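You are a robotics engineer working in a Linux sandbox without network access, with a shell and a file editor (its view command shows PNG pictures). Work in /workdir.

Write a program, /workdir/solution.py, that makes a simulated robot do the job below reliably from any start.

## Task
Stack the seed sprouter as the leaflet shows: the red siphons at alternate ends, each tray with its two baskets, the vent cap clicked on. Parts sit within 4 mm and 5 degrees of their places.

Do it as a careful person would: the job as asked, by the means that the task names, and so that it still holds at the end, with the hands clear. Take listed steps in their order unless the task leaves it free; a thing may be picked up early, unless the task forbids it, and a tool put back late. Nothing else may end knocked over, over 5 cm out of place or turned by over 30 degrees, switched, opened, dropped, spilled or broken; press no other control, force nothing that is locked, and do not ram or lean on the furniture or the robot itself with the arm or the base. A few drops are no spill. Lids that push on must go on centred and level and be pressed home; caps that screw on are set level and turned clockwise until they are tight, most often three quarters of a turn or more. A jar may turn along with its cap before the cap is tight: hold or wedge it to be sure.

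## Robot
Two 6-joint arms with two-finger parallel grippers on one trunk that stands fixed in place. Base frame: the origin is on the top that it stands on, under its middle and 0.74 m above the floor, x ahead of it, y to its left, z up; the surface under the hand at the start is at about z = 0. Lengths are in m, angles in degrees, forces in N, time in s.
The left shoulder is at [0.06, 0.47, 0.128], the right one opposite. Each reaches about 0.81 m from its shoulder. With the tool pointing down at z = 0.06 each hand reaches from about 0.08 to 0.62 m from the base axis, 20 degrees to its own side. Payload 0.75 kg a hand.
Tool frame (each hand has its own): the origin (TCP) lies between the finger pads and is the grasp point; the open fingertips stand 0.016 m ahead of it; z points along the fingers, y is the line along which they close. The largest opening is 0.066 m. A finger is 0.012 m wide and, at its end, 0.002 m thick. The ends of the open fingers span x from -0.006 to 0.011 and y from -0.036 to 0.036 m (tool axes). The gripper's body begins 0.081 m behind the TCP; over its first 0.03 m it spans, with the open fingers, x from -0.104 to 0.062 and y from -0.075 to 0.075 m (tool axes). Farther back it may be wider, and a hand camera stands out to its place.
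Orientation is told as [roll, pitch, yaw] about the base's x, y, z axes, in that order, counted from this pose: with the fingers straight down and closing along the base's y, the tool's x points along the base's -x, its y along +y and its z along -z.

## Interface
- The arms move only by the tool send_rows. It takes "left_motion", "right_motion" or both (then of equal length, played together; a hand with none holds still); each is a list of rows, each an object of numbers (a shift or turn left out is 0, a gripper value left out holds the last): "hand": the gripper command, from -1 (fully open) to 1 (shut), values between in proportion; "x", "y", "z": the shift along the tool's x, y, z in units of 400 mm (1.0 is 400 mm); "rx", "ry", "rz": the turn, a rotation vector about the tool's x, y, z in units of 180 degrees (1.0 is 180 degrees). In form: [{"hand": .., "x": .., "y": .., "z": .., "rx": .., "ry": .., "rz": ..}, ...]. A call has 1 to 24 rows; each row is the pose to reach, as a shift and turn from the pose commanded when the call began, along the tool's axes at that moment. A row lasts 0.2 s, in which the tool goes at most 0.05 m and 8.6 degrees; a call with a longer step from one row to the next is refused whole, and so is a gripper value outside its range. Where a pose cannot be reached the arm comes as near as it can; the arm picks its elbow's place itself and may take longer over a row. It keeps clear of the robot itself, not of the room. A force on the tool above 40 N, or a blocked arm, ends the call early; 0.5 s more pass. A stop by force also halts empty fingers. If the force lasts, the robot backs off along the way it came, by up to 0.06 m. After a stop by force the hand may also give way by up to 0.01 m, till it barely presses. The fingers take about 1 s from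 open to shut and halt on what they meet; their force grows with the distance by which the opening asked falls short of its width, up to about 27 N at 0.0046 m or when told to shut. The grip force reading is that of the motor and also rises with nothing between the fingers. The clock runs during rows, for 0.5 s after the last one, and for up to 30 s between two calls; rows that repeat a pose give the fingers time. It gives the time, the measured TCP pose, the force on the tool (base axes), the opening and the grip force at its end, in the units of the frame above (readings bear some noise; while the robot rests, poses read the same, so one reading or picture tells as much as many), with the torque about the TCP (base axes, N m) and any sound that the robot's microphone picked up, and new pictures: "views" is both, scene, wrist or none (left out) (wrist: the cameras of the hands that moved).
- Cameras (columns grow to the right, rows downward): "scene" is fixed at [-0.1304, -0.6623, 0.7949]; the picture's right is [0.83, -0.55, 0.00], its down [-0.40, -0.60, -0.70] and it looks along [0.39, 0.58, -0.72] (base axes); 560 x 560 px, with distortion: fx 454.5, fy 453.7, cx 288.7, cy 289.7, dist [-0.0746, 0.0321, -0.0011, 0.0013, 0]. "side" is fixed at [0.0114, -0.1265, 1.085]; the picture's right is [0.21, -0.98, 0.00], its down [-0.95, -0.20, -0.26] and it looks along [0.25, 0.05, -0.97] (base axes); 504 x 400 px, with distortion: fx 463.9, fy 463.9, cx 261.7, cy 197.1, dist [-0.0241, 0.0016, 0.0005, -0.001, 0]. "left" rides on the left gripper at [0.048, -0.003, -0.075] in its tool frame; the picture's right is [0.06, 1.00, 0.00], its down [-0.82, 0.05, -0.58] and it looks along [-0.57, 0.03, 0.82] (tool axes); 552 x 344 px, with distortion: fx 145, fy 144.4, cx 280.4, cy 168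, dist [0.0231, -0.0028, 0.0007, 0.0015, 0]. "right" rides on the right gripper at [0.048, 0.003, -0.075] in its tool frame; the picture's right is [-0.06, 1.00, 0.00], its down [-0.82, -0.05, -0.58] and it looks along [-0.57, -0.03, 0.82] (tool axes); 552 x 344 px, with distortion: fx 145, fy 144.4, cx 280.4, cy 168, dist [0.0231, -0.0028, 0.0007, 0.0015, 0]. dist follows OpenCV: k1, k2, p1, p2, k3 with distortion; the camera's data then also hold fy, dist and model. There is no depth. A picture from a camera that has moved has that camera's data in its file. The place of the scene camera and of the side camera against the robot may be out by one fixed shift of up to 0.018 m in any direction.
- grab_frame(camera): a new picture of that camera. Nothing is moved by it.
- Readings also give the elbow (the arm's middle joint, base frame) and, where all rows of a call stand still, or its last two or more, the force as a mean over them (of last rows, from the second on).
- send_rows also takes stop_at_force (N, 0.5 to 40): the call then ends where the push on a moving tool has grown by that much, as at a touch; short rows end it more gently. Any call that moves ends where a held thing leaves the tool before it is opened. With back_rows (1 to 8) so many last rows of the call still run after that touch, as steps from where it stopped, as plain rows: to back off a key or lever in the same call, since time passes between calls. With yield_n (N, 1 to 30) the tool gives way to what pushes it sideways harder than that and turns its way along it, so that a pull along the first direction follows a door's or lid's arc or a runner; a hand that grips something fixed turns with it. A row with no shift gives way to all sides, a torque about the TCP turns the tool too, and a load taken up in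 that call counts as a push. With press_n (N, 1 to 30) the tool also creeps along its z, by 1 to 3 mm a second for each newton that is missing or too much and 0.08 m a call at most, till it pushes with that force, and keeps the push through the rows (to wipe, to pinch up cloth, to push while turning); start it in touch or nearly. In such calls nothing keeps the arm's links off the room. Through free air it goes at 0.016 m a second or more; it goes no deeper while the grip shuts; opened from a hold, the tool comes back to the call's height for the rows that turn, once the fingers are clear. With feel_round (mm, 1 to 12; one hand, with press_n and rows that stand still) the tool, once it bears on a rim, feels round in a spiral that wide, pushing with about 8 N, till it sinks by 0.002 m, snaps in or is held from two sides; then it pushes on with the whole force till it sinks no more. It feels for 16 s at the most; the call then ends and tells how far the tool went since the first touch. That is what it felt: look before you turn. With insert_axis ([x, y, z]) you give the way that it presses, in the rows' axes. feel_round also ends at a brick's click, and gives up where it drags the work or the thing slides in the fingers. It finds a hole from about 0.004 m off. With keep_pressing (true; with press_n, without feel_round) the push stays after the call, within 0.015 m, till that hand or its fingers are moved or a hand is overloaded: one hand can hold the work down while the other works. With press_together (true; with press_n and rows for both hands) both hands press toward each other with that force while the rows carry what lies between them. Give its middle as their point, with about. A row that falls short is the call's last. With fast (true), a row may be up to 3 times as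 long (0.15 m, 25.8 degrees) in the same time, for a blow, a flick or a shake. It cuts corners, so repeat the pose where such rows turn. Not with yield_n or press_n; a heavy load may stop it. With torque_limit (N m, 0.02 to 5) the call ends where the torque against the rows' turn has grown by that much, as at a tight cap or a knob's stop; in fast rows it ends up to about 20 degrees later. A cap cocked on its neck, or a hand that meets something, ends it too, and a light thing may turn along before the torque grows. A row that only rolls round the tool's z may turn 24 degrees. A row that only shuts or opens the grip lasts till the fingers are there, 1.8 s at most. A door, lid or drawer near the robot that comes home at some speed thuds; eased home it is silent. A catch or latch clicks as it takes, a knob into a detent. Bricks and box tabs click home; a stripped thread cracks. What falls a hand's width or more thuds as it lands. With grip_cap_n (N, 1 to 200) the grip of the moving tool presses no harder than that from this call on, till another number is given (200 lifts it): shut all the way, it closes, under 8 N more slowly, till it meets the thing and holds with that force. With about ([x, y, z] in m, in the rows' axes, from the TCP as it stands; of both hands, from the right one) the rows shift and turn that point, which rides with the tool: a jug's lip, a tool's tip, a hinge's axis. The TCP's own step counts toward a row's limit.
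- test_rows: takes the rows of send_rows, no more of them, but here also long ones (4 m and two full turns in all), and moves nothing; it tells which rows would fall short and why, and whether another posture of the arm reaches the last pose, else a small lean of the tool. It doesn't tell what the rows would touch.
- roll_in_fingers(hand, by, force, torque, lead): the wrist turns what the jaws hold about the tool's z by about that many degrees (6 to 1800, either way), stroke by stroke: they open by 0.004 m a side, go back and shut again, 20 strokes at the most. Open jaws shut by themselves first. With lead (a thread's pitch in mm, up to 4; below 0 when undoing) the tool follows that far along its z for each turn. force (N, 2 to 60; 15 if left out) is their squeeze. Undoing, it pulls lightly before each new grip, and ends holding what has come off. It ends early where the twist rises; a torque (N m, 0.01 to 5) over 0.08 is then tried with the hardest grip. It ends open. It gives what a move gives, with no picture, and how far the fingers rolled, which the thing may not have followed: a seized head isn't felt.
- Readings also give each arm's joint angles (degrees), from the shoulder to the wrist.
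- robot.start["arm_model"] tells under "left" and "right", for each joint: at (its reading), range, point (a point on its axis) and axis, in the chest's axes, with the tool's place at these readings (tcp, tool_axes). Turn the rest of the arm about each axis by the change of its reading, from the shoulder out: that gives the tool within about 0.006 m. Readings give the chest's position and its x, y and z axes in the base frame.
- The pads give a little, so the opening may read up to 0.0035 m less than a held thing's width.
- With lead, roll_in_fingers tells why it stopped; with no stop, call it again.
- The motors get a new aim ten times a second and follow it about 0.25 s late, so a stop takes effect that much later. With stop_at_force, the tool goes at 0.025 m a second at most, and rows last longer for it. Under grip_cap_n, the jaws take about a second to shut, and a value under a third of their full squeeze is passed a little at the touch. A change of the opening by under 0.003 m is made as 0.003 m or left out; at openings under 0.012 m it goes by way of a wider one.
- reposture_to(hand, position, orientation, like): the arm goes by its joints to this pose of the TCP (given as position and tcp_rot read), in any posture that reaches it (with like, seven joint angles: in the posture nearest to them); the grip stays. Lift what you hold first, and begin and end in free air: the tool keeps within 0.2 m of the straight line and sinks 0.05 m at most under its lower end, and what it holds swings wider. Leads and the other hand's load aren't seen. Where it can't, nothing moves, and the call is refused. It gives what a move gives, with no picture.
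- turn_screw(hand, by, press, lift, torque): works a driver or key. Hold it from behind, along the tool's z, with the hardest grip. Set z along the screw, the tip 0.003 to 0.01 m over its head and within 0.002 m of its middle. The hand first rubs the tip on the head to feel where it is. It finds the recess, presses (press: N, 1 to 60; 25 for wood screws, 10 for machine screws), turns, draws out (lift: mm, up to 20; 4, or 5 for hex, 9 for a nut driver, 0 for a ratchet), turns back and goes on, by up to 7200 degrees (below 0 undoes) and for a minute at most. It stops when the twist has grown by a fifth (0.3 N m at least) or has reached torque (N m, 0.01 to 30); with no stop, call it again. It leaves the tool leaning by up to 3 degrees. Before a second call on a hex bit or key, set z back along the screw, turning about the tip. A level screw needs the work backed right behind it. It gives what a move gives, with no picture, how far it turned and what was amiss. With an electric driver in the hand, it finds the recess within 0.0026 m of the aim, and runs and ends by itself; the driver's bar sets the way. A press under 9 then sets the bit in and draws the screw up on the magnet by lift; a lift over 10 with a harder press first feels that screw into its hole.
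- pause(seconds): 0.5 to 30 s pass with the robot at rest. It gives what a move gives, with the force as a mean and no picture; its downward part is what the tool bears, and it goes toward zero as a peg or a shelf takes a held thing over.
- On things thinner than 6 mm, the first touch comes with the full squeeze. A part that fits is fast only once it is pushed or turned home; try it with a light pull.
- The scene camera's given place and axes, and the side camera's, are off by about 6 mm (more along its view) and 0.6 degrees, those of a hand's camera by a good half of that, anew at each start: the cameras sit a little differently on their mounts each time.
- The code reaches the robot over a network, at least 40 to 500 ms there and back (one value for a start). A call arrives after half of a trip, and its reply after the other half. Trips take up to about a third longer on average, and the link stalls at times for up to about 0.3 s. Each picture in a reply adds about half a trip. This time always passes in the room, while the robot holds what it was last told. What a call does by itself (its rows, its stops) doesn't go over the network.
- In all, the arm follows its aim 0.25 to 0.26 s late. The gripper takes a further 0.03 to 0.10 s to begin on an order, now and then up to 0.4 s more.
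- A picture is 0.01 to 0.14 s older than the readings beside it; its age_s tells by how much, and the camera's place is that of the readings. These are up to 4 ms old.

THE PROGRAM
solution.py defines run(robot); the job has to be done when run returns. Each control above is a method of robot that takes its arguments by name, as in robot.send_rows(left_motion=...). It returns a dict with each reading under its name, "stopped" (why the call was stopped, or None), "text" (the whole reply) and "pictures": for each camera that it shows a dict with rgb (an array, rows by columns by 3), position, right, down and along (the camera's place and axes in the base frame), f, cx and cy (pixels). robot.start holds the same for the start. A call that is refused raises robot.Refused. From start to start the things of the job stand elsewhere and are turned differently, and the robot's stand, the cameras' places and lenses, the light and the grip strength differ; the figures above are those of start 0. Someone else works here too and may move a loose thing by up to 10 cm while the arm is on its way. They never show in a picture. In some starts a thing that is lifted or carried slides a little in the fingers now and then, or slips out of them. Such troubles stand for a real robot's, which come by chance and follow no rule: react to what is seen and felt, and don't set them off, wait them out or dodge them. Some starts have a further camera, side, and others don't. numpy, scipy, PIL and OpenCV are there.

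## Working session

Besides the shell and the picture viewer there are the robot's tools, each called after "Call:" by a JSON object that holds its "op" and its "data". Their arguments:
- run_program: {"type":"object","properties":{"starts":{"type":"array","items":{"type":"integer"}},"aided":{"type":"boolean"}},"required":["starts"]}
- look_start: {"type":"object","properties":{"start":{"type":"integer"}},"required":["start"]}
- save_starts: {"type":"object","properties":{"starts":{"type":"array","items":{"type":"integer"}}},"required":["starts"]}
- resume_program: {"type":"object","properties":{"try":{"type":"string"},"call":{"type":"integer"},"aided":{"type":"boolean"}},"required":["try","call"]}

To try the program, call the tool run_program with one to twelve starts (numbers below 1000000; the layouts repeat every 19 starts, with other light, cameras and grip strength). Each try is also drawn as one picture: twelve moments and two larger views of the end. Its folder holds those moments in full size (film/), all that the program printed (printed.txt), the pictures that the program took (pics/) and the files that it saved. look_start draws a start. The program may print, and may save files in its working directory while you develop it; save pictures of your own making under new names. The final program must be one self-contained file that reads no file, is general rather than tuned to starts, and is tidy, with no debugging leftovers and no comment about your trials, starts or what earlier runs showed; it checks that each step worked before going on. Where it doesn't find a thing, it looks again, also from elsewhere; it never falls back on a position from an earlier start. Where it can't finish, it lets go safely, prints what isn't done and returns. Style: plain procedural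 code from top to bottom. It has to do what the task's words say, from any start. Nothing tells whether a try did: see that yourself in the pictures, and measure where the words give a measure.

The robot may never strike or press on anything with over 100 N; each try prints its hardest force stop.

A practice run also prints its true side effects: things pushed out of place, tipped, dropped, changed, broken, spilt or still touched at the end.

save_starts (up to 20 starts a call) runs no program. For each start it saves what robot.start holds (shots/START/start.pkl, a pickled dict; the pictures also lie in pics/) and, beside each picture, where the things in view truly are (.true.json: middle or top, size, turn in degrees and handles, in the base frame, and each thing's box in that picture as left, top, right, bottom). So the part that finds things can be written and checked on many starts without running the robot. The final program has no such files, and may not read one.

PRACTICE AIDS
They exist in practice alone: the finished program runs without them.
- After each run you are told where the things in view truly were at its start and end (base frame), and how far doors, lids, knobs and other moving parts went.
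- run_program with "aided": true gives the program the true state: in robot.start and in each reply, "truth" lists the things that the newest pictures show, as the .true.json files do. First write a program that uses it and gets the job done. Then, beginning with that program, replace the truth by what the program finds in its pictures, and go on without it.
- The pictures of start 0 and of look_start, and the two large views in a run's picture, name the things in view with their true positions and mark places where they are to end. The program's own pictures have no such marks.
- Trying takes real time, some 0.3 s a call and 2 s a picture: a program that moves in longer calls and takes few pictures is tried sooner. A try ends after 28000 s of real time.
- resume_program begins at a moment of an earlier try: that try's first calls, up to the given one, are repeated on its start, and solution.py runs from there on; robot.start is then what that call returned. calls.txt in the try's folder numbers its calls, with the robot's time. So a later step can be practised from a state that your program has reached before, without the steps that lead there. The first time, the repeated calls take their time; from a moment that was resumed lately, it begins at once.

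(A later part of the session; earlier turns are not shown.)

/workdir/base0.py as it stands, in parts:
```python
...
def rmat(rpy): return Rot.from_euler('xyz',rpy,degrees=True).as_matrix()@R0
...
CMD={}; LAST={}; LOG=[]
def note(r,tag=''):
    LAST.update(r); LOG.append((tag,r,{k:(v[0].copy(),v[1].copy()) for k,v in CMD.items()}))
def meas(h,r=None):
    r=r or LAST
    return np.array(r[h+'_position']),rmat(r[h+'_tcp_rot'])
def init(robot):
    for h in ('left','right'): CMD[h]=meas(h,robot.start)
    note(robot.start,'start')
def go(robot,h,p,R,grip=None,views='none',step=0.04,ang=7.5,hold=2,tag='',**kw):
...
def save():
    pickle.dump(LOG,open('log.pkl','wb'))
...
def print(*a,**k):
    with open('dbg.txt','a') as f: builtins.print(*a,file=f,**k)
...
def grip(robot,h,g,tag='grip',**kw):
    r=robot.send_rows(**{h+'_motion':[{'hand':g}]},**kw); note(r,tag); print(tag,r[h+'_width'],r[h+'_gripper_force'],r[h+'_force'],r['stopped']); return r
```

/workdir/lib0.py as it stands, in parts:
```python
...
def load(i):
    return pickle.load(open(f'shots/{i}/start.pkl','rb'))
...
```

View /workdir/tmp/a.png

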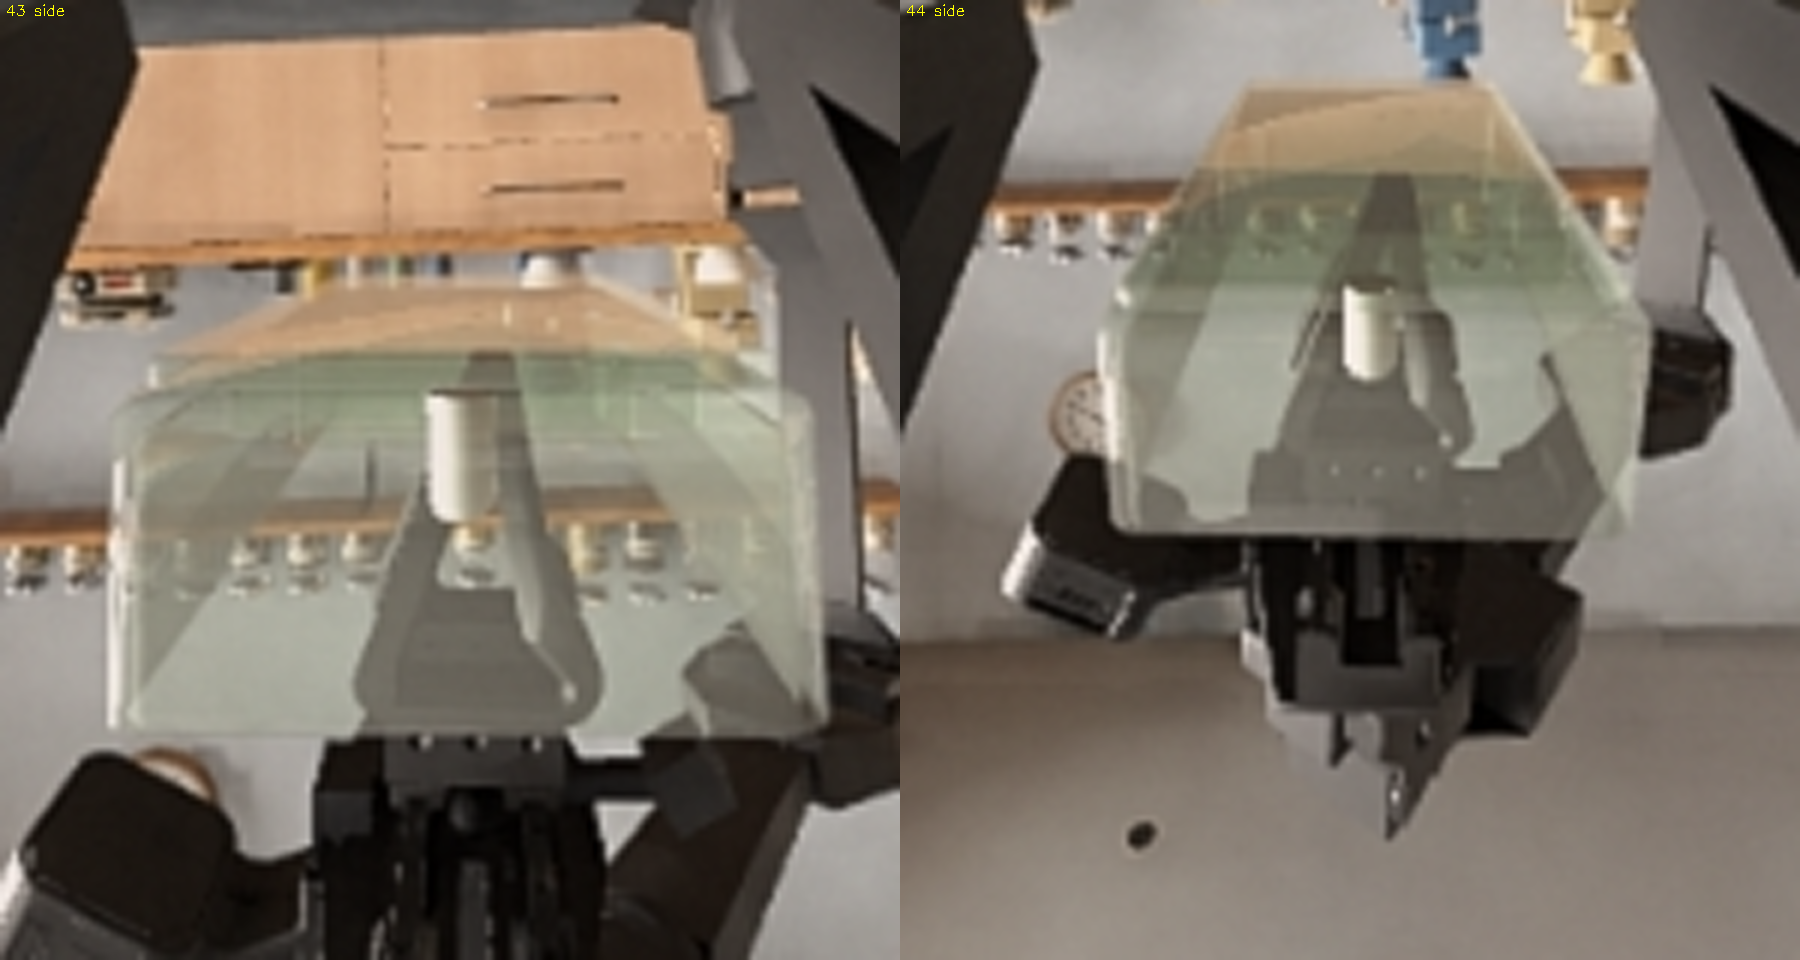

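```bash
cd /workdir; cat > vis0.py <<'E'
import numpy as np, cv2, pickle
from scipy.spatial import ConvexHull
from scipy.spatial.transform import Rotation as Rot
def pose(p=(0,0,0),R=np.eye(3)):
    T=np.eye(4); T[:3,:3]=R; T[:3,3]=p; return T
def flat(x,y,yaw,z=0): return pose((x,y,z),Rot.from_euler('z',yaw,degrees=True).as_matrix())
def app(T,P): return P@T[:3,:3].T+T[:3,3]
inv=np.linalg.inv
def cam_pose(c): return pose(c['position'],Rot.from_matrix(np.array([c['right'],c['down'],c['along']]).T).as_matrix())
def pix(c,Q):
    z=np.maximum(Q[...,2],1e-4); x=np.clip(Q[...,0]/z,-3,3); y=np.clip(Q[...,1]/z,-3,3)
    k1,k2,p1,p2,k3=c['dist']; r2=np.minimum(x*x+y*y,7); g=1+r2*(k1+r2*(k2+r2*k3))
    return np.stack([c['f']*(x*g+2*p1*x*y+p2*(r2+2*x*x))+c['cx'],c['fy']*(y*g+p1*(r2+2*y*y)+2*p2*x*y)+c['cy']],-1)
def rays(c,uv):
    K=np.array([[c['f'],0,c['cx']],[0,c['fy'],c['cy']],[0,0,1.]])
    n=cv2.undistortPointsIter(np.asarray(uv,float).reshape(-1,1,2),K,np.array(c['dist'],float),None,None,(3,30,1e-9)).reshape(-1,2)
    return np.c_[n,np.ones(len(n))]
def ring(lx,ly,r,z,x=0,n=4):
    a=np.linspace(0,np.pi/2,n+1); o=[]
    for k,(sx,sy) in enumerate(((1,1),(-1,1),(-1,-1),(1,-1))):
        b=a+k*np.pi/2; o.append(np.c_[x+sx*(lx/2-r)+r*np.cos(b),sy*(ly/2-r)+r*np.sin(b),np.full(n+1,z)])
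    return np.vstack(o)*1e-3
def disc(d,z,x=0,n=24):
    a=np.arange(n)*2*np.pi/n; return np.c_[x+d/2*np.cos(a),d/2*np.sin(a),np.full(n,z)]*1e-3
def solid(*rings):
    V=np.vstack(rings); H=ConvexHull(V); E=[]
    for f,(s,nb) in enumerate(zip(H.simplices,H.neighbors)):
        for k in range(3):
            if nb[k]>f and H.equations[f,:3]@H.equations[nb[k],:3]<1-1e-7: E.append((s[(k+1)%3],s[(k+2)%3],f,nb[k]))
    return dict(V=V,F=H.equations,E=np.array(E),mid=V[H.vertices].mean(0))
def outline(S,eye,step):
    front=S['F'][:,:3]@eye+S['F'][:,3]>0; E=S['E'][front[S['E'][:,2]]!=front[S['E'][:,3]]]
    A=S['V'][E[:,0]]; D=S['V'][E[:,1]]-A; L=np.linalg.norm(D,axis=1); end=np.cumsum(L)
    s=np.arange(step/2,end[-1],step); k=np.searchsorted(end,s)
    P=A[k]+D[k]*(1-(end[k]-s)/L[k])[:,None]; N=np.cross(D[k],P-eye); N/=np.linalg.norm(N,axis=1)[:,None]
    N*=np.sign(((P-S['mid'])*N).sum(1))[:,None]
    return P,N,D[k]/L[k][:,None]
def crosses(S,eye,P):
    a=S['F'][:,:3]@eye+S['F'][:,3]; b=(P-eye)@S['F'][:,:3].T
    with np.errstate(divide='ignore',invalid='ignore'): t=-a/b
    t0=np.where(b<0,t,-np.inf).max(1); t1=np.where(b>0,t,np.inf).min(1)
    return (t0<t1)&(t1>0),t0
def twist(d): return pose(d[:3],Rot.from_rotvec(d[3:]).as_matrix())
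def sample(img,uv): return cv2.remap(img,uv[...,0].astype(np.float32),uv[...,1].astype(np.float32),cv2.INTER_LINEAR,borderMode=cv2.BORDER_REPLICATE)
def draw(im,c,T,P,col,sc=1,closed=True,off=(0,0)):
    P=np.vstack([np.linspace(P[i],P[(i+1)%len(P)],8) for i in range(len(P) if closed else len(P)-1)])
    Q=app(T,P); u=((pix(c,Q)-off+0.5)*sc-0.5)
    cv2.polylines(im,[np.round(u[Q[:,2]>0.01]*16).astype(np.int32)],False,col,1,cv2.LINE_AA,4)
E
cat > g1.py <<'E'
from vis0 import *
from scipy.optimize import least_squares
np.set_printoptions(precision=2,suppress=True,linewidth=200)
def fmask(c,shape,w):
    m=np.zeros(shape[:2],np.uint8); k=(0.066-w)/0.066
    l=np.array([[233+k*45,130],[238+k*45,150],[165+k*90,344],[0,344],[0,140],[140+k*60,145]]); r=np.array([[328-k*45,136],[322-k*45,156],[390-k*90,344],[552,344],[552,160],[410-k*60,156]])
    cv2.fillPoly(m,[l.astype(np.int32),r.astype(np.int32)],1); return cv2.dilate(m,np.ones((15,15),np.uint8))
def fit(c,score,parts,T,mask,reach=(25,14,8,4,3,2,2),sig=np.r_[.02,.02,.02,.1,.1,.1]):
    T0=T.copy(); x=np.zeros(6)
    for L in reach:
        eye=inv(T)[:3,3]; PP=[];NN=[];DD=[]
        for S in parts:
            P,N,D=outline(S,eye,0.0015); ok=np.ones(len(P),bool)
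            for O in parts:
                if O is not S: ok&=~crosses(O,eye,P+N*0.002)[0]
            PP.append(P[ok]);NN.append(N[ok]);DD.append(D[ok])
        P=np.vstack(PP);N=np.vstack(NN);D=np.vstack(DD)
        u=pix(c,app(T,P)); t=pix(c,app(T,P+D*1e-4))-u; n=np.c_[t[:,1],-t[:,0]]; n/=np.linalg.norm(n,axis=1)[:,None]+1e-12
        n*=np.sign(((pix(c,app(T,P+N*1e-4))-u)*n).sum(1))[:,None]
        ok=(u[:,0]>3)&(u[:,0]<548)&(u[:,1]>3)&(u[:,1]<340); P,u,n=P[ok],u[ok],n[ok]
        s=np.arange(-L-1,L+1.01,0.5); uv=u[:,None]+s[:,None]*n[:,None]; pr=sample(score,uv); g=pr[:,:-2]-pr[:,2:]
        g[sample(mask.astype(np.float32),uv)[:,1:-1]>0]=0
        k=(g*np.exp(-.5*(s[1:-1]/L)**2))[:,1:-1].argmax(1)+1; i=np.arange(len(k)); a,b,cc=g[i,k-1],g[i,k],g[i,k+1]
        off=s[1:-1][k]+0.5*np.clip(0.5*(a-cc)/(a-2*b+cc-1e-9),-1,1)
        ok=(b>0.25*np.median(b[b>0]))&(sample(mask.astype(np.float32),u[:,None])[:,0]==0); P,tg,n=P[ok],(u+off[:,None]*n)[ok],n[ok]
        f=lambda x:np.r_[((pix(c,app(T0@twist(x),P))-tg)*n).sum(1),x/sig*0.5]
        r=least_squares(f,x,loss='cauchy',f_scale=max(0.4,L/8),x_scale=sig); x=r.x; T=T0@twist(x)
    return T,r.fun[:-6]
def scores(rgb):
    f=cv2.GaussianBlur(rgb.astype(np.float32),(0,0),0.6); R,G,B=f[...,0],f[...,1],f[...,2]
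    return dict(bright=f.mean(2),green=G-(R+B)/2,red=R-G,orange=R-B,purple=(R+B)/2-G)
def rect(c,T,x0,x1,y0,y1,z,res=0.2):
    X,Y=np.meshgrid(np.arange(x0,x1,res),np.arange(y1,y0,-res)); P=np.stack([X,Y,0*X+z],-1)*1e-3
    u=pix(c,app(T,P)).astype(np.float32); return cv2.remap(c['rgb'][...,::-1].copy(),u[...,0],u[...,1],cv2.INTER_CUBIC)
E
cat > g2.py <<'E'
from g1 import *
L=pickle.load(open('runs/004_start0/log.pkl','rb')); L6=pickle.load(open('runs/006_start0/log.pkl','rb'))
tray=solid(ring(176,92,5,46),ring(176,92,5,5),ring(168,84,3,0))
W=flat(0.293,0.247,-90); ims=[]
for r in [L[2][1],L[3][1],L[4][1],L[5][1],L6[35][1],L6[37][1]]:
    c=r['pictures']['left']; C=cam_pose(c)
    T,res=fit(c,scores(c['rgb'])['bright'],[tray],inv(C)@W,fmask(c,c['rgb'].shape,r['left_width']))
    Ct=W@inv(T); print(len(res),np.median(abs(res)).round(2),(Ct[:3,3]-C[:3,3])*1e3,Rot.from_matrix(Ct[:3,:3]@C[:3,:3].T).as_rotvec(degrees=True))
    sc=2.4; im=cv2.resize(c['rgb'][:190,90:480,::-1],None,fx=sc,fy=sc,interpolation=cv2.INTER_CUBIC)
    for P,col in ((ring(176,92,5,46),(0,0,255)),(ring(171,87,3,46),(255,0,0)),(ring(168,84,3,0),(0,160,255)),(ring(6,87,.1,30,-23),(255,0,255)),(ring(2,87,.1,12,42),(255,0,255)),(disc(10,25,66),(0,0,255)),(disc(10,7,66),(0,0,255))): draw(im,c,T,P,col,sc,off=(90,0))
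    ims.append(im)
cv2.imwrite('tmp/a.png',np.vstack([np.hstack(ims[i:i+2]) for i in (0,2,4)]))
E
python3 g2.py
```

```text
216 0.13 [ 2.07 -0.87  5.32] [-3.68  2.    2.79]
146 0.08 [ 1.48 -0.45  5.21] [-3.65  1.76  3.07]
81 0.07 [ -9.21  31.22 -13.93] [-13.29  -8.46  -3.21]
143 0.06 [-3.83 -0.33  1.34] [-3.94  2.32  3.21]
251 0.09 [0.51 2.72 4.64] [-5.04  1.36  3.26]
228 0.09 [0.7  1.67 4.09] [-4.51  1.06  3.75]
```

View /workdir/tmp/a.png

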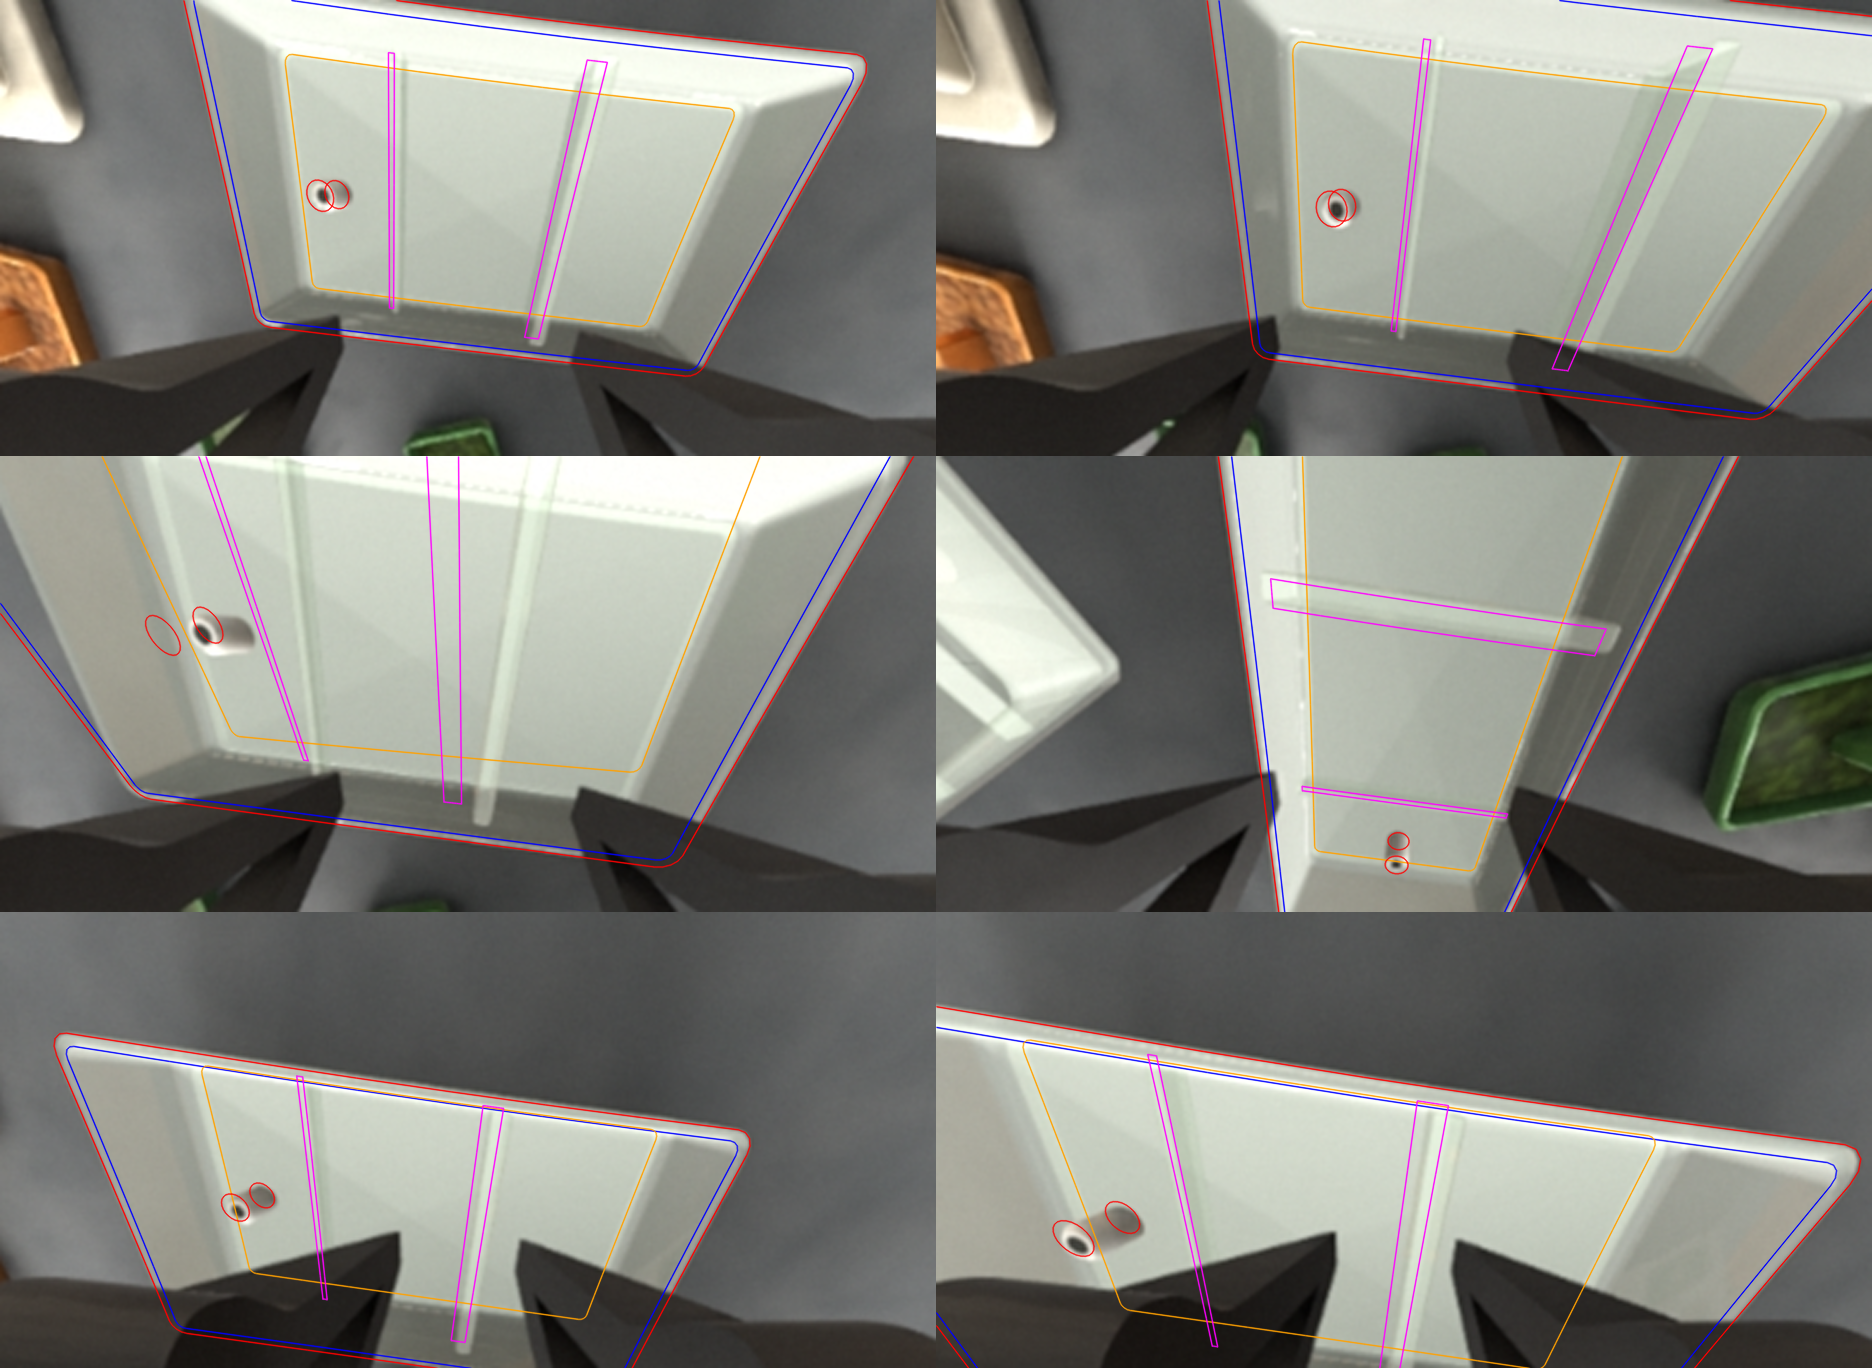

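```bash
cd /workdir; cat > ex4.py <<'E'
def run(robot):
    init(robot)
    T=robot.start['truth']; dish=[t for t in T if 'dish' in t['name']][0]; c=np.array(dish['centre'])
    rng=np.random.default_rng(1)
    for h,s in (('left',1),('right',-1)):
        p=[0.25,0.3*s,0.22]
        r=robot.reposture_to(hand=h,position=p,orientation=[0,0,0]); CMD[h]=(np.array(p),rmat([0,0,0])); note(r,'rep')
    for h,s in (('left',1),('right',-1)):
        p=c+[0.03,0,0.08]
        go(robot,h,p+[0,0,0.05],rmat([0,0,0]))
        for i in range(20):
            go(robot,h,p+rng.uniform(-1,1,3)*0.012,rmat(rng.uniform(-2,2,3)),views='wrist',tag='loc'+h,hold=1)
        for i in range(8):
            go(robot,h,p+[-0.01,0,0.08-0.012*i],rmat([0,0,0]),views='wrist',tag='down'+h,hold=1)
        go(robot,h,c+[-0.01,0,0.06],rmat([0,0,0]))
        for g in (-1,-0.4,0,0.4,0.8,1):
            grip(robot,h,g,views='wrist',tag='fing'+h)
        grip(robot,h,-1)
        go(robot,h,p+[0,0,0.05],rmat([0,0,0]))
        things=[t for t in T if t['centre'][1]*s>-0.08 and ('tray' in t['name'] or 'lid' in t['name'] or 'dish' in t['name'])]
        for t in things*2:
            for k in range(3):
                yaw=rng.uniform(-110,110); R=rmat([rng.uniform(-8,8),rng.uniform(-8,8),yaw])
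                go(robot,h,np.array(t['centre'])*[1,1,0]-R[:,0]*0.02+[0,0,rng.uniform(0.12,0.2)],R,views='wrist',tag='glob'+h,hold=1)
        go(robot,h,[0.25,0.3*s,0.22],rmat([0,0,0]))
    save()
E
cat base0.py kin0.py ex4.py > solution.py
```

```text
(no output)
```

Call:
{"op": "run_program", "data": {"starts": [0,10], "aided": true}}

```text
start 0: the program ran to its end; ended at 214 s after 117 calls; force stops 0; side effects: none; picture: runs/007_start0/film.png
truly, at the start (base frame, m): sprouter dish middle [0.23, -0.02, 0.026], turned -90.0 degrees; sprouter tray middle [0.09, 0.227, 0.023], turned 34.0 degrees; siphon cap middle [0.133, 0.076, 0.015], turned -96.0 degrees; green seed basket middle [0.446, 0.252, 0.015], turned 113.0 degrees; green seed basket middle [0.44, 0.113, 0.015], turned -90.0 degrees; sprouter tray middle [0.07, -0.303, 0.023], turned 175.0 degrees; siphon cap middle [0.126, 0.028, 0.015], turned 156.0 degrees; orange seed basket middle [0.373, 0.011, 0.015], turned -99.0 degrees; orange seed basket middle [0.393, -0.085, 0.015], turned -122.0 degrees; sprouter tray middle [0.293, 0.247, 0.023], turned -90.0 degrees; siphon cap middle [0.126, -0.032, 0.015], turned 75.0 degrees; purple seed basket middle [0.353, -0.195, 0.015], turned 6.0 degrees; purple seed basket middle [0.361, -0.308, 0.015], turned -1.0 degrees; sprouter lid middle [0.244, -0.275, 0.014], turned -83.0 degrees; vent cap middle [0.093, -0.136, 0.011], turned 72.0 degrees; sprouter leaflet middle [0.554, -0.29, 0.133], turned -90.0 degrees
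truly, at the end (base frame, m): sprouter dish middle [0.23, -0.02, 0.026], turned -90.0 degrees; sprouter tray middle [0.09, 0.227, 0.023], turned 34.0 degrees; siphon cap middle [0.133, 0.076, 0.015], turned -96.0 degrees; green seed basket middle [0.446, 0.252, 0.015], turned 113.0 degrees; green seed basket middle [0.44, 0.113, 0.015], turned -90.0 degrees; sprouter tray middle [0.07, -0.303, 0.023], turned 175.0 degrees; siphon cap middle [0.126, 0.028, 0.015], turned 156.0 degrees; orange seed basket middle [0.373, 0.011, 0.015], turned -99.0 degrees; orange seed basket middle [0.393, -0.085, 0.015], turned -122.0 degrees; sprouter tray middle [0.293, 0.247, 0.023], turned -90.0 degrees; siphon cap middle [0.126, -0.032, 0.015], turned 75.0 degrees; purple seed basket middle [0.353, -0.195, 0.015], turned 6.0 degrees; purple seed basket middle [0.361, -0.308, 0.015], turned -1.0 degrees; sprouter lid middle [0.244, -0.275, 0.014], turned -83.0 degrees; vent cap middle [0.093, -0.136, 0.011], turned 72.0 degrees; sprouter leaflet middle [0.554, -0.29, 0.133], turned -90.0 degrees

start 10: the program ran to its end; ended at 192 s after 117 calls; force stops 0; side effects: none; picture: runs/007_start10/film.png
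truly, at the start (base frame, m): sprouter dish middle [0.272, 0.034, 0.026], turned -85.0 degrees; sprouter tray middle [0.138, 0.258, 0.023], turned -20.0 degrees; siphon cap middle [0.152, 0.149, 0.015], turned -132.0 degrees; green seed basket middle [0.448, 0.372, 0.015], turned -86.0 degrees; green seed basket middle [0.49, 0.207, 0.015], turned -18.0 degrees; sprouter tray middle [0.151, -0.218, 0.023], turned -63.0 degrees; siphon cap middle [0.141, 0.073, 0.015], turned 4.0 degrees; orange seed basket middle [0.464, 0.085, 0.015], turned -156.0 degrees; orange seed basket middle [0.398, -0.03, 0.015], turned -14.0 degrees; sprouter tray middle [0.325, 0.251, 0.023], turned -85.0 degrees; siphon cap middle [0.114, 0.016, 0.015], turned 28.0 degrees; purple seed basket middle [0.415, -0.174, 0.015], turned -4.0 degrees; purple seed basket middle [0.353, -0.389, 0.015], turned -84.0 degrees; sprouter lid middle [0.311, -0.185, 0.014], turned -91.0 degrees; vent cap middle [0.145, -0.055, 0.011], turned 68.0 degrees; sprouter leaflet middle [0.604, -0.24, 0.133], turned -90.0 degrees
truly, at the end (base frame, m): sprouter dish middle [0.16, -0.108, 0.026], turned -103.0 degrees; sprouter tray middle [0.138, 0.258, 0.023], turned -20.0 degrees; siphon cap middle [0.152, 0.149, 0.015], turned -132.0 degrees; green seed basket middle [0.448, 0.372, 0.015], turned -86.0 degrees; green seed basket middle [0.49, 0.207, 0.015], turned -18.0 degrees; sprouter tray middle [0.135, -0.287, 0.023], turned -39.0 degrees; siphon cap middle [0.141, 0.073, 0.015], turned 4.0 degrees; orange seed basket middle [0.464, 0.085, 0.015], turned -156.0 degrees; orange seed basket middle [0.398, -0.03, 0.015], turned -14.0 degrees; sprouter tray middle [0.325, 0.251, 0.023], turned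 -85.0 degrees; siphon cap middle [0.114, 0.016, 0.015], turned 28.0 degrees; purple seed basket middle [0.415, -0.174, 0.015], turned -4.0 degrees; purple seed basket middle [0.353, -0.389, 0.015], turned -84.0 degrees; sprouter lid middle [0.307, -0.205, 0.014], turned -81.0 degrees; vent cap middle [0.093, -0.071, 0.011], turned -16.0 degrees; sprouter leaflet middle [0.604, -0.24, 0.133], turned -90.0 degrees
```

```bash
cd /workdir; cat > g3.py <<'E'
from g1 import *
from kin0 import *; import base0
tray=[solid(ring(176,92,5,46),ring(176,92,5,5),ring(168,84,3,0))]
dish=[solid(ring(176,92,5,52),ring(176,92,5,10)),solid(ring(200,116,12,0),ring(200,116,12,8),ring(196,112,10,10))]
lid=[solid(ring(176,92,5,8),ring(176,92,5,5),ring(168,84,3,0))]
MOD={'sprouter dish':(dish,'bright'),'sprouter tray':(tray,'bright'),'sprouter lid':(lid,'green')}
def thing_pose(t): return flat(t['centre'][0],t['centre'][1],t['yaw'],t['foot_top_z'][0])
if __name__=='__main__':
  for s in (0,10):
    L=pickle.load(open(f'runs/007_start{s}/log.pkl','rb')); TT=L[0][1]['truth']
    d0=None
    for i,(tag,r,_) in enumerate(L):
        for t in r.get('truth',[]):
            if 'dish' in t['name'] and t['centre']!=d0: d0=t['centre']; print(i,tag,d0,r['left_position'],r['right_position'])
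    for h in ('left','right'):
        E=None; out=[]
        for i,(tag,r,_) in enumerate(L):
            if tag not in ('loc'+h,'down'+h): continue
            c=r['pictures'][h]; C=cam_pose(c); W=thing_pose([t for t in r['truth'] if 'dish' in t['name']][0])
            T,res=fit(c,scores(c['rgb'])['bright'],dish,inv(C if E is None else C@E)@W,fmask(c,c['rgb'].shape,r[h+'_width']),reach=(30,20,14,8,4,3,2,2) if E is None else (8,4,3,2,2))
            Ct=W@inv(T); E=inv(C)@Ct; H=pose(*base0.meas(h,r)); Ht=Ct@inv(C)@H
            out.append(np.r_[len(res),np.median(abs(res)),(Ht[:3,3]-H[:3,3])*1e3,Rot.from_matrix(Ht[:3,:3]@H[:3,:3].T).as_rotvec(degrees=True)])
        out=np.array(out); print(s,h,'mean',out[:20].mean(0),'sd',out[:20].std(0)); print(out[20:])
E
python3 g3.py
```

```text
0 start [0.23, -0.02, 0.026] [0.3209, 0.1494, 0.2542] [0.3448, -0.0806, 0.216]
0 left mean [290.15   0.23  -3.81  -0.42   6.69  -3.37   2.24   1.34] sd [51.14  0.07  0.9   2.11  0.42  1.23  0.56  0.39]
[[307.     0.17  -6.77   1.25   6.55  -3.51   1.64   0.33]
 [302.     0.18  -6.21  -2.79   6.62  -2.02   1.84   0.37]
 [296.     0.23  -5.94  -2.23   6.76  -2.29   1.72   0.66]
 [291.     0.21  -5.39  -2.9    6.91  -1.96   1.91   0.76]
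 [288.     0.22  -5.14  -3.22   6.8   -1.92   1.89   0.87]
 [282.     0.21  -4.48   2.08   7.13  -4.47   2.08   1.41]
 [280.     0.22  -3.4    3.26   6.89  -5.1    2.46   1.68]
 [281.     0.23  -3.06   2.1    6.93  -4.75   2.57   1.78]]
0 right mean [177.4    0.14   6.33  -3.22  -2.99  -0.35   0.33   1.5 ] sd [49.01  0.08  0.98  1.08  0.53  0.56  0.79  0.13]
[[326.     0.24   3.23  -3.22  -2.37  -0.45  -0.8    1.54]
 [320.     0.18   4.66  -5.67  -2.41   0.5   -0.42   1.36]
 [313.     0.23   5.18  -3.84  -2.65  -0.18  -0.13   1.44]
 [307.     0.21   4.94  -5.29  -2.49   0.4   -0.35   1.3 ]
 [304.     0.2    5.84  -4.81  -2.55   0.24  -0.05   1.3 ]
 [300.     0.23   6.12  -4.22  -2.55   0.09  -0.01   1.32]
 [288.     0.23   6.29  -4.74  -2.71   0.31   0.05   1.23]
 [330.     0.32   6.34  -6.19  -2.76   1.     0.11   1.18]]
0 start [0.272, 0.034, 0.026] [0.4075, 0.2723, 0.2173] [0.349, -0.0591, 0.2155]
102 globright [0.171, -0.082, 0.026] [0.3217, 0.2525, 0.1509] [0.1078, -0.1855, 0.0712]
111 globright [0.16, -0.108, 0.026] [0.3216, 0.2526, 0.1515] [0.1062, -0.1562, 0.1218]
10 left mean [184.2    0.12   3.06  -6.2   -4.19   1.56  -0.88  -0.63] sd [64.43  0.04  0.36  0.71  0.27  0.43  0.36  0.22]
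[[324.     0.19   1.23  -7.3   -4.82   1.88  -1.79  -0.7 ]
 [323.     0.22   1.12  -7.23  -4.41   1.94  -1.89  -0.74]
 [310.     0.18   1.42  -7.24  -4.19   1.91  -1.75  -0.76]
 [304.     0.19   2.25  -7.15  -4.28   1.92  -1.46  -0.82]
 [298.     0.21   2.37  -6.78  -4.15   1.88  -1.55  -0.85]
 [296.     0.17   2.55  -7.5   -4.16   2.22  -1.48  -0.94]
 [293.     0.16   2.6   -7.41  -3.87   2.14  -1.43  -0.98]
 [275.     0.18   2.87  -7.68  -3.93   2.3   -1.39  -1.04]]
10 right mean [215.35   0.15  -2.55   3.28   0.24   1.51  -1.44  -5.19] sd [27.28  0.03  0.74  1.52  0.69  0.73  0.48  0.16]
[[307.     0.11  -3.25   4.14   1.01   1.47  -1.8   -5.29]
 [272.     0.13  -3.22   4.     0.42   1.36  -1.83  -5.25]
 [253.     0.13  -3.15   3.65   0.36   1.35  -1.83  -5.23]
 [237.     0.16  -3.17   3.68   0.75   1.43  -1.79  -5.2 ]
 [223.     0.16  -2.82   2.75   0.59   1.65  -1.74  -5.24]
 [211.     0.17  -2.68   2.12   0.59   2.08  -1.66  -5.32]
 [226.     0.19  -1.11   7.8   -1.02  -0.79  -0.33  -4.58]
 [221.     0.15  -1.9    5.02  -0.3    0.57  -1.09  -4.92]]
```

```bash
cd /workdir; grep globright runs/007_start10/dbg.txt | sed -n 4,10p | cut -c1-170; cat > g4.py <<'E'
from g3 import *
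L=pickle.load(open('runs/007_start0/log.pkl','rb')); L6=pickle.load(open('runs/006_start0/log.pkl','rb'))
W=flat(0.23,-0.02,-90); ims=[]
idx=[i for i,x in enumerate(L) if x[0]=='downleft'][0:8:5]+[i for i,x in enumerate(L) if x[0]=='globleft'][:2]
for r,h in [(L[i][1],'left') for i in idx]+[(L6[41][1],'right'),(L[[i for i,x in enumerate(L) if x[0]=='globright'][1]][1],'right')]:
    c=r['pictures'][h]; C=cam_pose(c)
    T,res=fit(c,scores(c['rgb'])['bright'],dish,inv(C)@W,fmask(c,c['rgb'].shape,r[h+'_width']),reach=(30,20,14,8,4,3,2,2))
    u=pix(c,T[:3,3]); x0=int(np.clip(u[0]-110,0,330)); y0=int(np.clip(u[1]-60,0,200))
    sc=4; im=cv2.resize(c['rgb'][y0:y0+125,x0:x0+220,::-1],None,fx=sc,fy=sc,interpolation=cv2.INTER_CUBIC)
    for P,col in ((ring(176,92,5,52),(0,0,255)),(ring(200,116,12,0),(255,0,0)),(ring(200,116,12,8),(0,160,255))): draw(im,c,T,P,col,sc,off=(x0,y0))
    ims.append(im)
cv2.imwrite('tmp/a.png',np.vstack([np.hstack(ims[i:i+2]) for i in (0,2,4)]))
E
python3 g4.py
```

```text
globright right t 151.7 cmd [ 0.1684 -0.2278  0.1229] [ -7.1   2.2 -29.5] err [-60.6  42.3 -51.7] [  1.4   1.5 -15.9] F [3.4, 15.4, -1.1] w 0.066 None
globright right t 154.1 cmd [ 0.1493 -0.2379  0.1674] [ -6.7  -3.7 -94.9] err [-57.5  38.8 -64.5] [ 1.2  2.1 -3.9] F [1.0, -1.2, -6.4] w 0.066 None
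globright right t 159.3 cmd [ 0.1587 -0.1996  0.1872] [-3.7 -3.5 67.2] err [-50.2  38.5 -62.2] [ 0.7  2.2 -8. ] F [-0.3, 6.5, -1.3] w 0.066 None
globright right t 161.1 cmd [ 0.3227 -0.1689  0.1848] [-6.   4.9 54.1] err [-51.9  15.4 -61.9] [ 2.1  2.2 -7.7] F [-6.0, -8.6, -3.2] w 0.066 None
globright right t 165.3 cmd [ 0.3175 -0.2038  0.1412] [  2.   -4.9 -70.9] err [-54.6  19.8 -70.1] [ 1.1  2.9 -7.9] F [6.9, 9.2, 0.0] w 0.066 None
globright right t 168.1 cmd [ 0.331  -0.1855  0.1634] [ 0.4 -0.3 -1.3] err [-54.1  14.9 -67.5] [ 1.4  2.7 -7.9] F [-4.7, -4.6, -4.3] w 0.066 None
globright right t 170.7 cmd [0.281  0.0162 0.1943] [  4.5  -3.6 -63.1] err [-21.5  18.9 -54.8] [ 1.8  2.7 -7.6] F [-6.2, -19.7, -5.9] w 0.066 None
```

View /workdir/tmp/a.png

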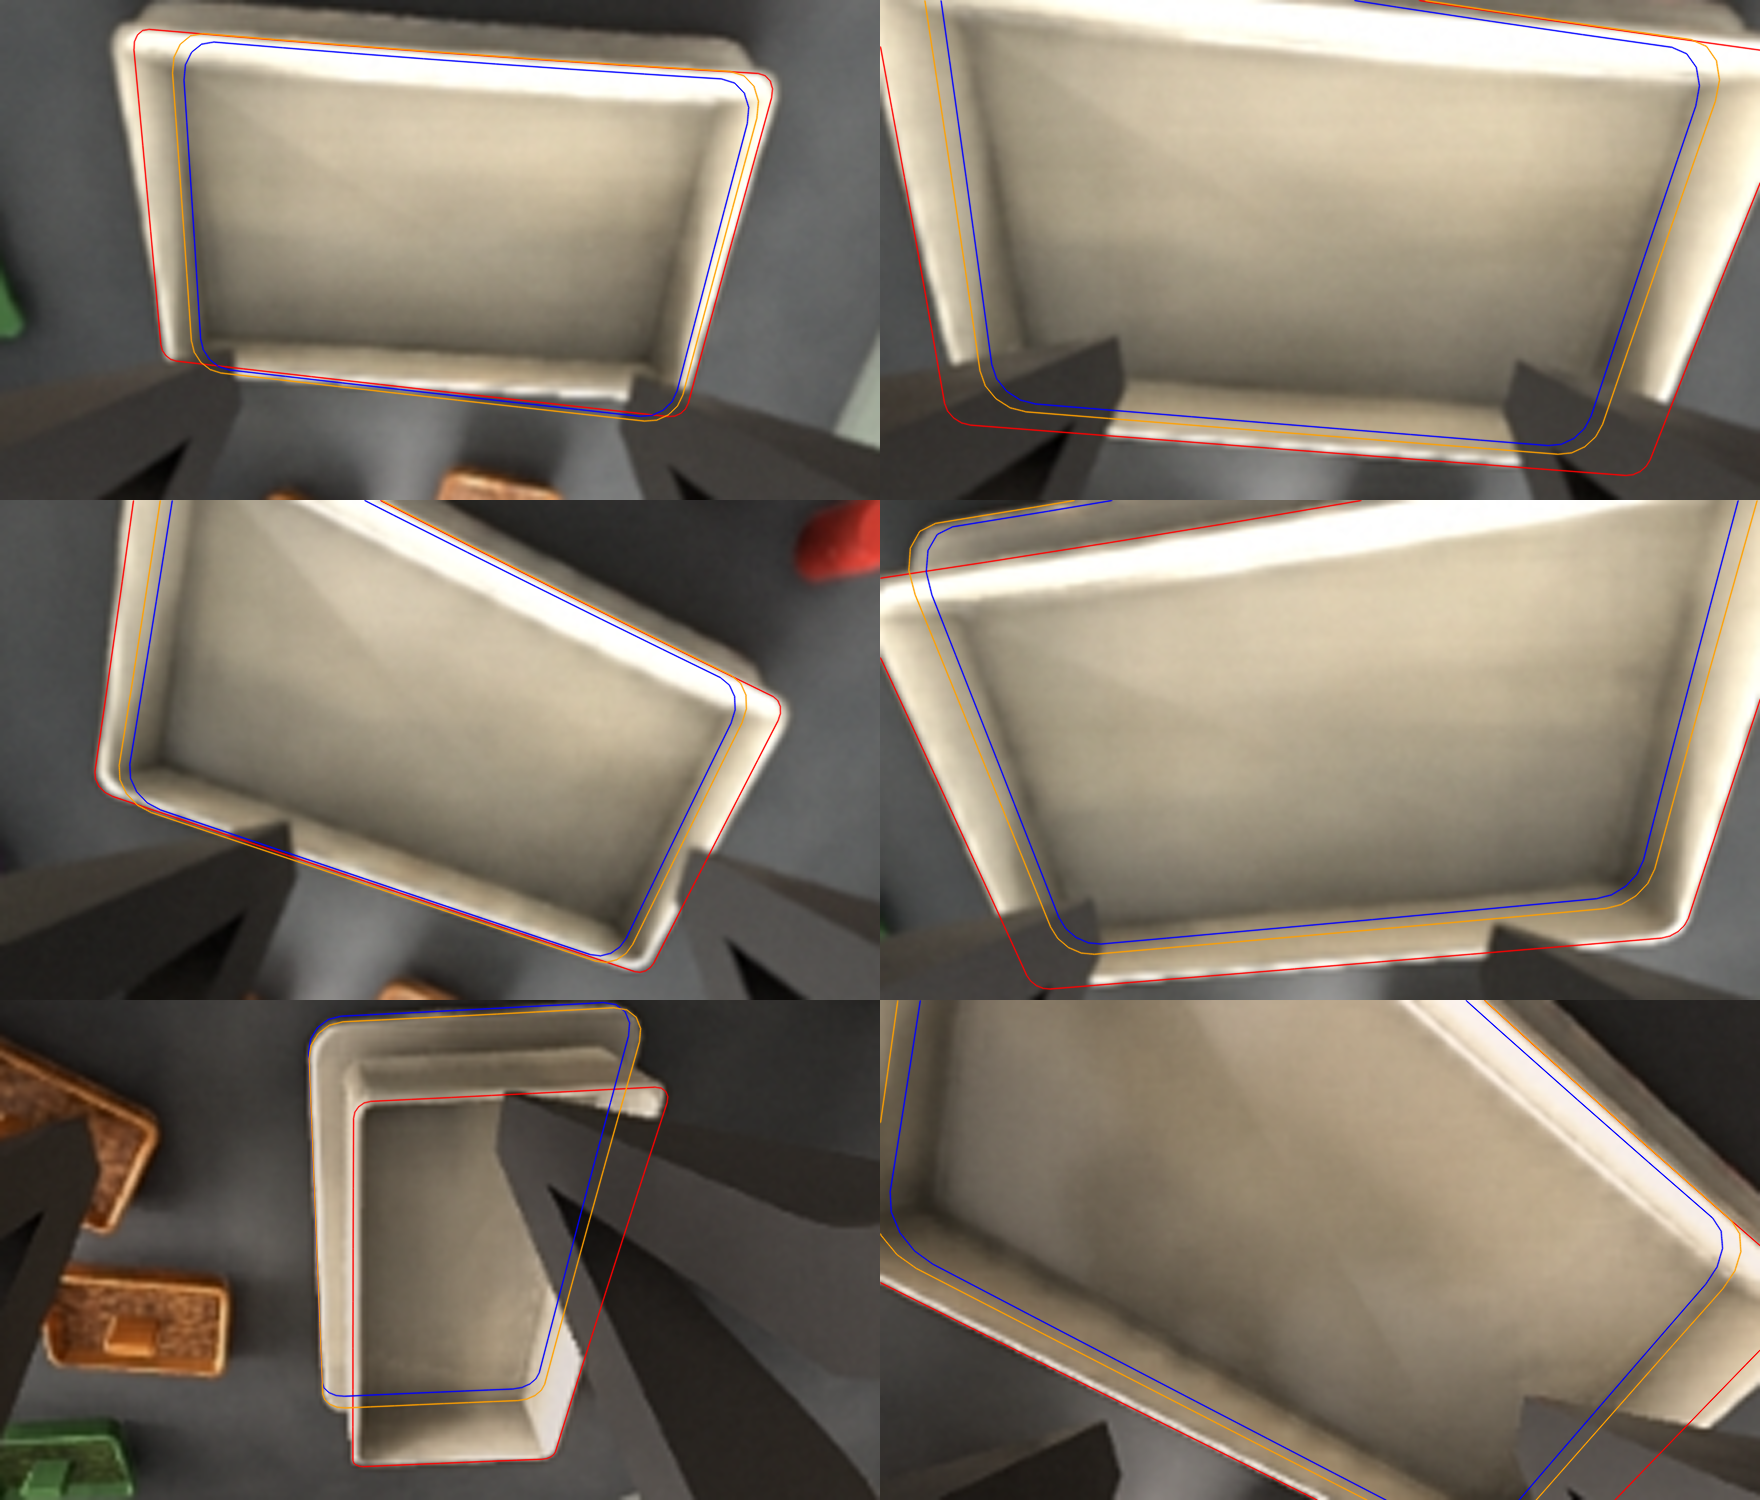

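```bash
cd /workdir; grep globright runs/007_start10/dbg.txt | sed -n 1,4p | cut -c1-170; python3 -c "
import pickle
L=pickle.load(open('runs/007_start10/log.pkl','rb'))
for i in range(96,104): r=L[i][1]; print(i,L[i][0],r['t'],r['right_position'],r['right_joint angles'],r['stopped'],[l for l in r['text'].split('\n') if not l.startswith(('left_','right_','chest','t:','truth'))])
"
```

```text
globright right t 144.7 cmd [0.2899 0.0429 0.1963] [-4.  -1.6 26.5] err [ 12.1  -9.4 -51.2] [  1.    1.6 -16.2] F [-4.4, -9.6, -2.4] w 0.066 None
globright right t 146.2 cmd [0.2887 0.0447 0.1266] [ 1.4 -7.  32.7] err [ 10.7  -9.9 -71.6] [ -1.2   2.2 -16.6] F [8.7, 18.5, -0.1] w 0.066 None
globright right t 149.5 cmd [0.2808 0.0163 0.1175] [ -5.8   7.7 -63.5] err [ -4.3   0.2 -61.2] [  0.3   2.3 -14.9] F [4.9, 17.3, 2.8] w 0.0655 None
globright right t 151.7 cmd [ 0.1684 -0.2278  0.1229] [ -7.1   2.2 -29.5] err [-60.6  42.3 -51.7] [  1.4   1.5 -15.9] F [3.4, 15.4, -1.1] w 0.066 None
96 fingright 140.4 [0.2643, 0.028, 0.0425] [67.8, 45.0, 0.0, 55.8, -0.2, 82.3, 67.5] None ["right joints allow a turn about the tool's z of: [100.0, -240.0]"]
97 grip 142.0 [0.2645, 0.0278, 0.0428] [67.8, 44.9, 0.0, 55.8, -0.2, 82.3, 67.5] None ["right joints allow a turn about the tool's z of: [100.0, -240.0]"]
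98  143.6 [0.3035, 0.0316, 0.129] [64.2, 49.6, 0.0, 30.5, -0.2, 101.3, 63.9] None ["right joints allow a turn about the tool's z of: [110.0, -230.0]"]
99 globright 144.7 [0.302, 0.0335, 0.1451] [65.0, 55.0, 0.0, 16.9, -1.9, 110.0, 54.1] None ['right hand out of reach, approached as far as the arm can: row 2 (row 2: the arm is stretched; short by 0.005 m and 3.0 degrees)', "right joints allow a turn about the tool's z of: [120.0, -220.0]"]
100 globright 146.2 [0.2994, 0.0348, 0.055] [65.6, 43.4, 0.0, 56.4, -2.7, 76.4, 49.8] None ["right joints allow a turn about the tool's z of: [120.0, -220.0]"]
101 globright 149.5 [0.2765, 0.0165, 0.0563] [61.6, 38.7, 0.0, 65.3, 12.1, 74.6, 136.6] None ["right joints allow a turn about the tool's z of: [30.0, -310.0]"]
102 globright 151.7 [0.1078, -0.1855, 0.0712] [75.5, -2.3, 0.0, 124.8, 8.2, 61.5, 116.4] None ["right joints allow a turn about the tool's z of: [50.0, -290.0]"]
103 globright 154.1 [0.0918, -0.1991, 0.1029] [76.9, -8.6, 0.0, 125.0, 9.5, 67.2, 171.8] None ['right hand out of reach, approached as far as the arm can: row 9 (row 9: joint 6 at its end (1 is at the shoulder); short by 0.008 m and 8.0 degrees)', "right joints allow a turn about the tool's z of: [0.0, -350.0]"]
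```

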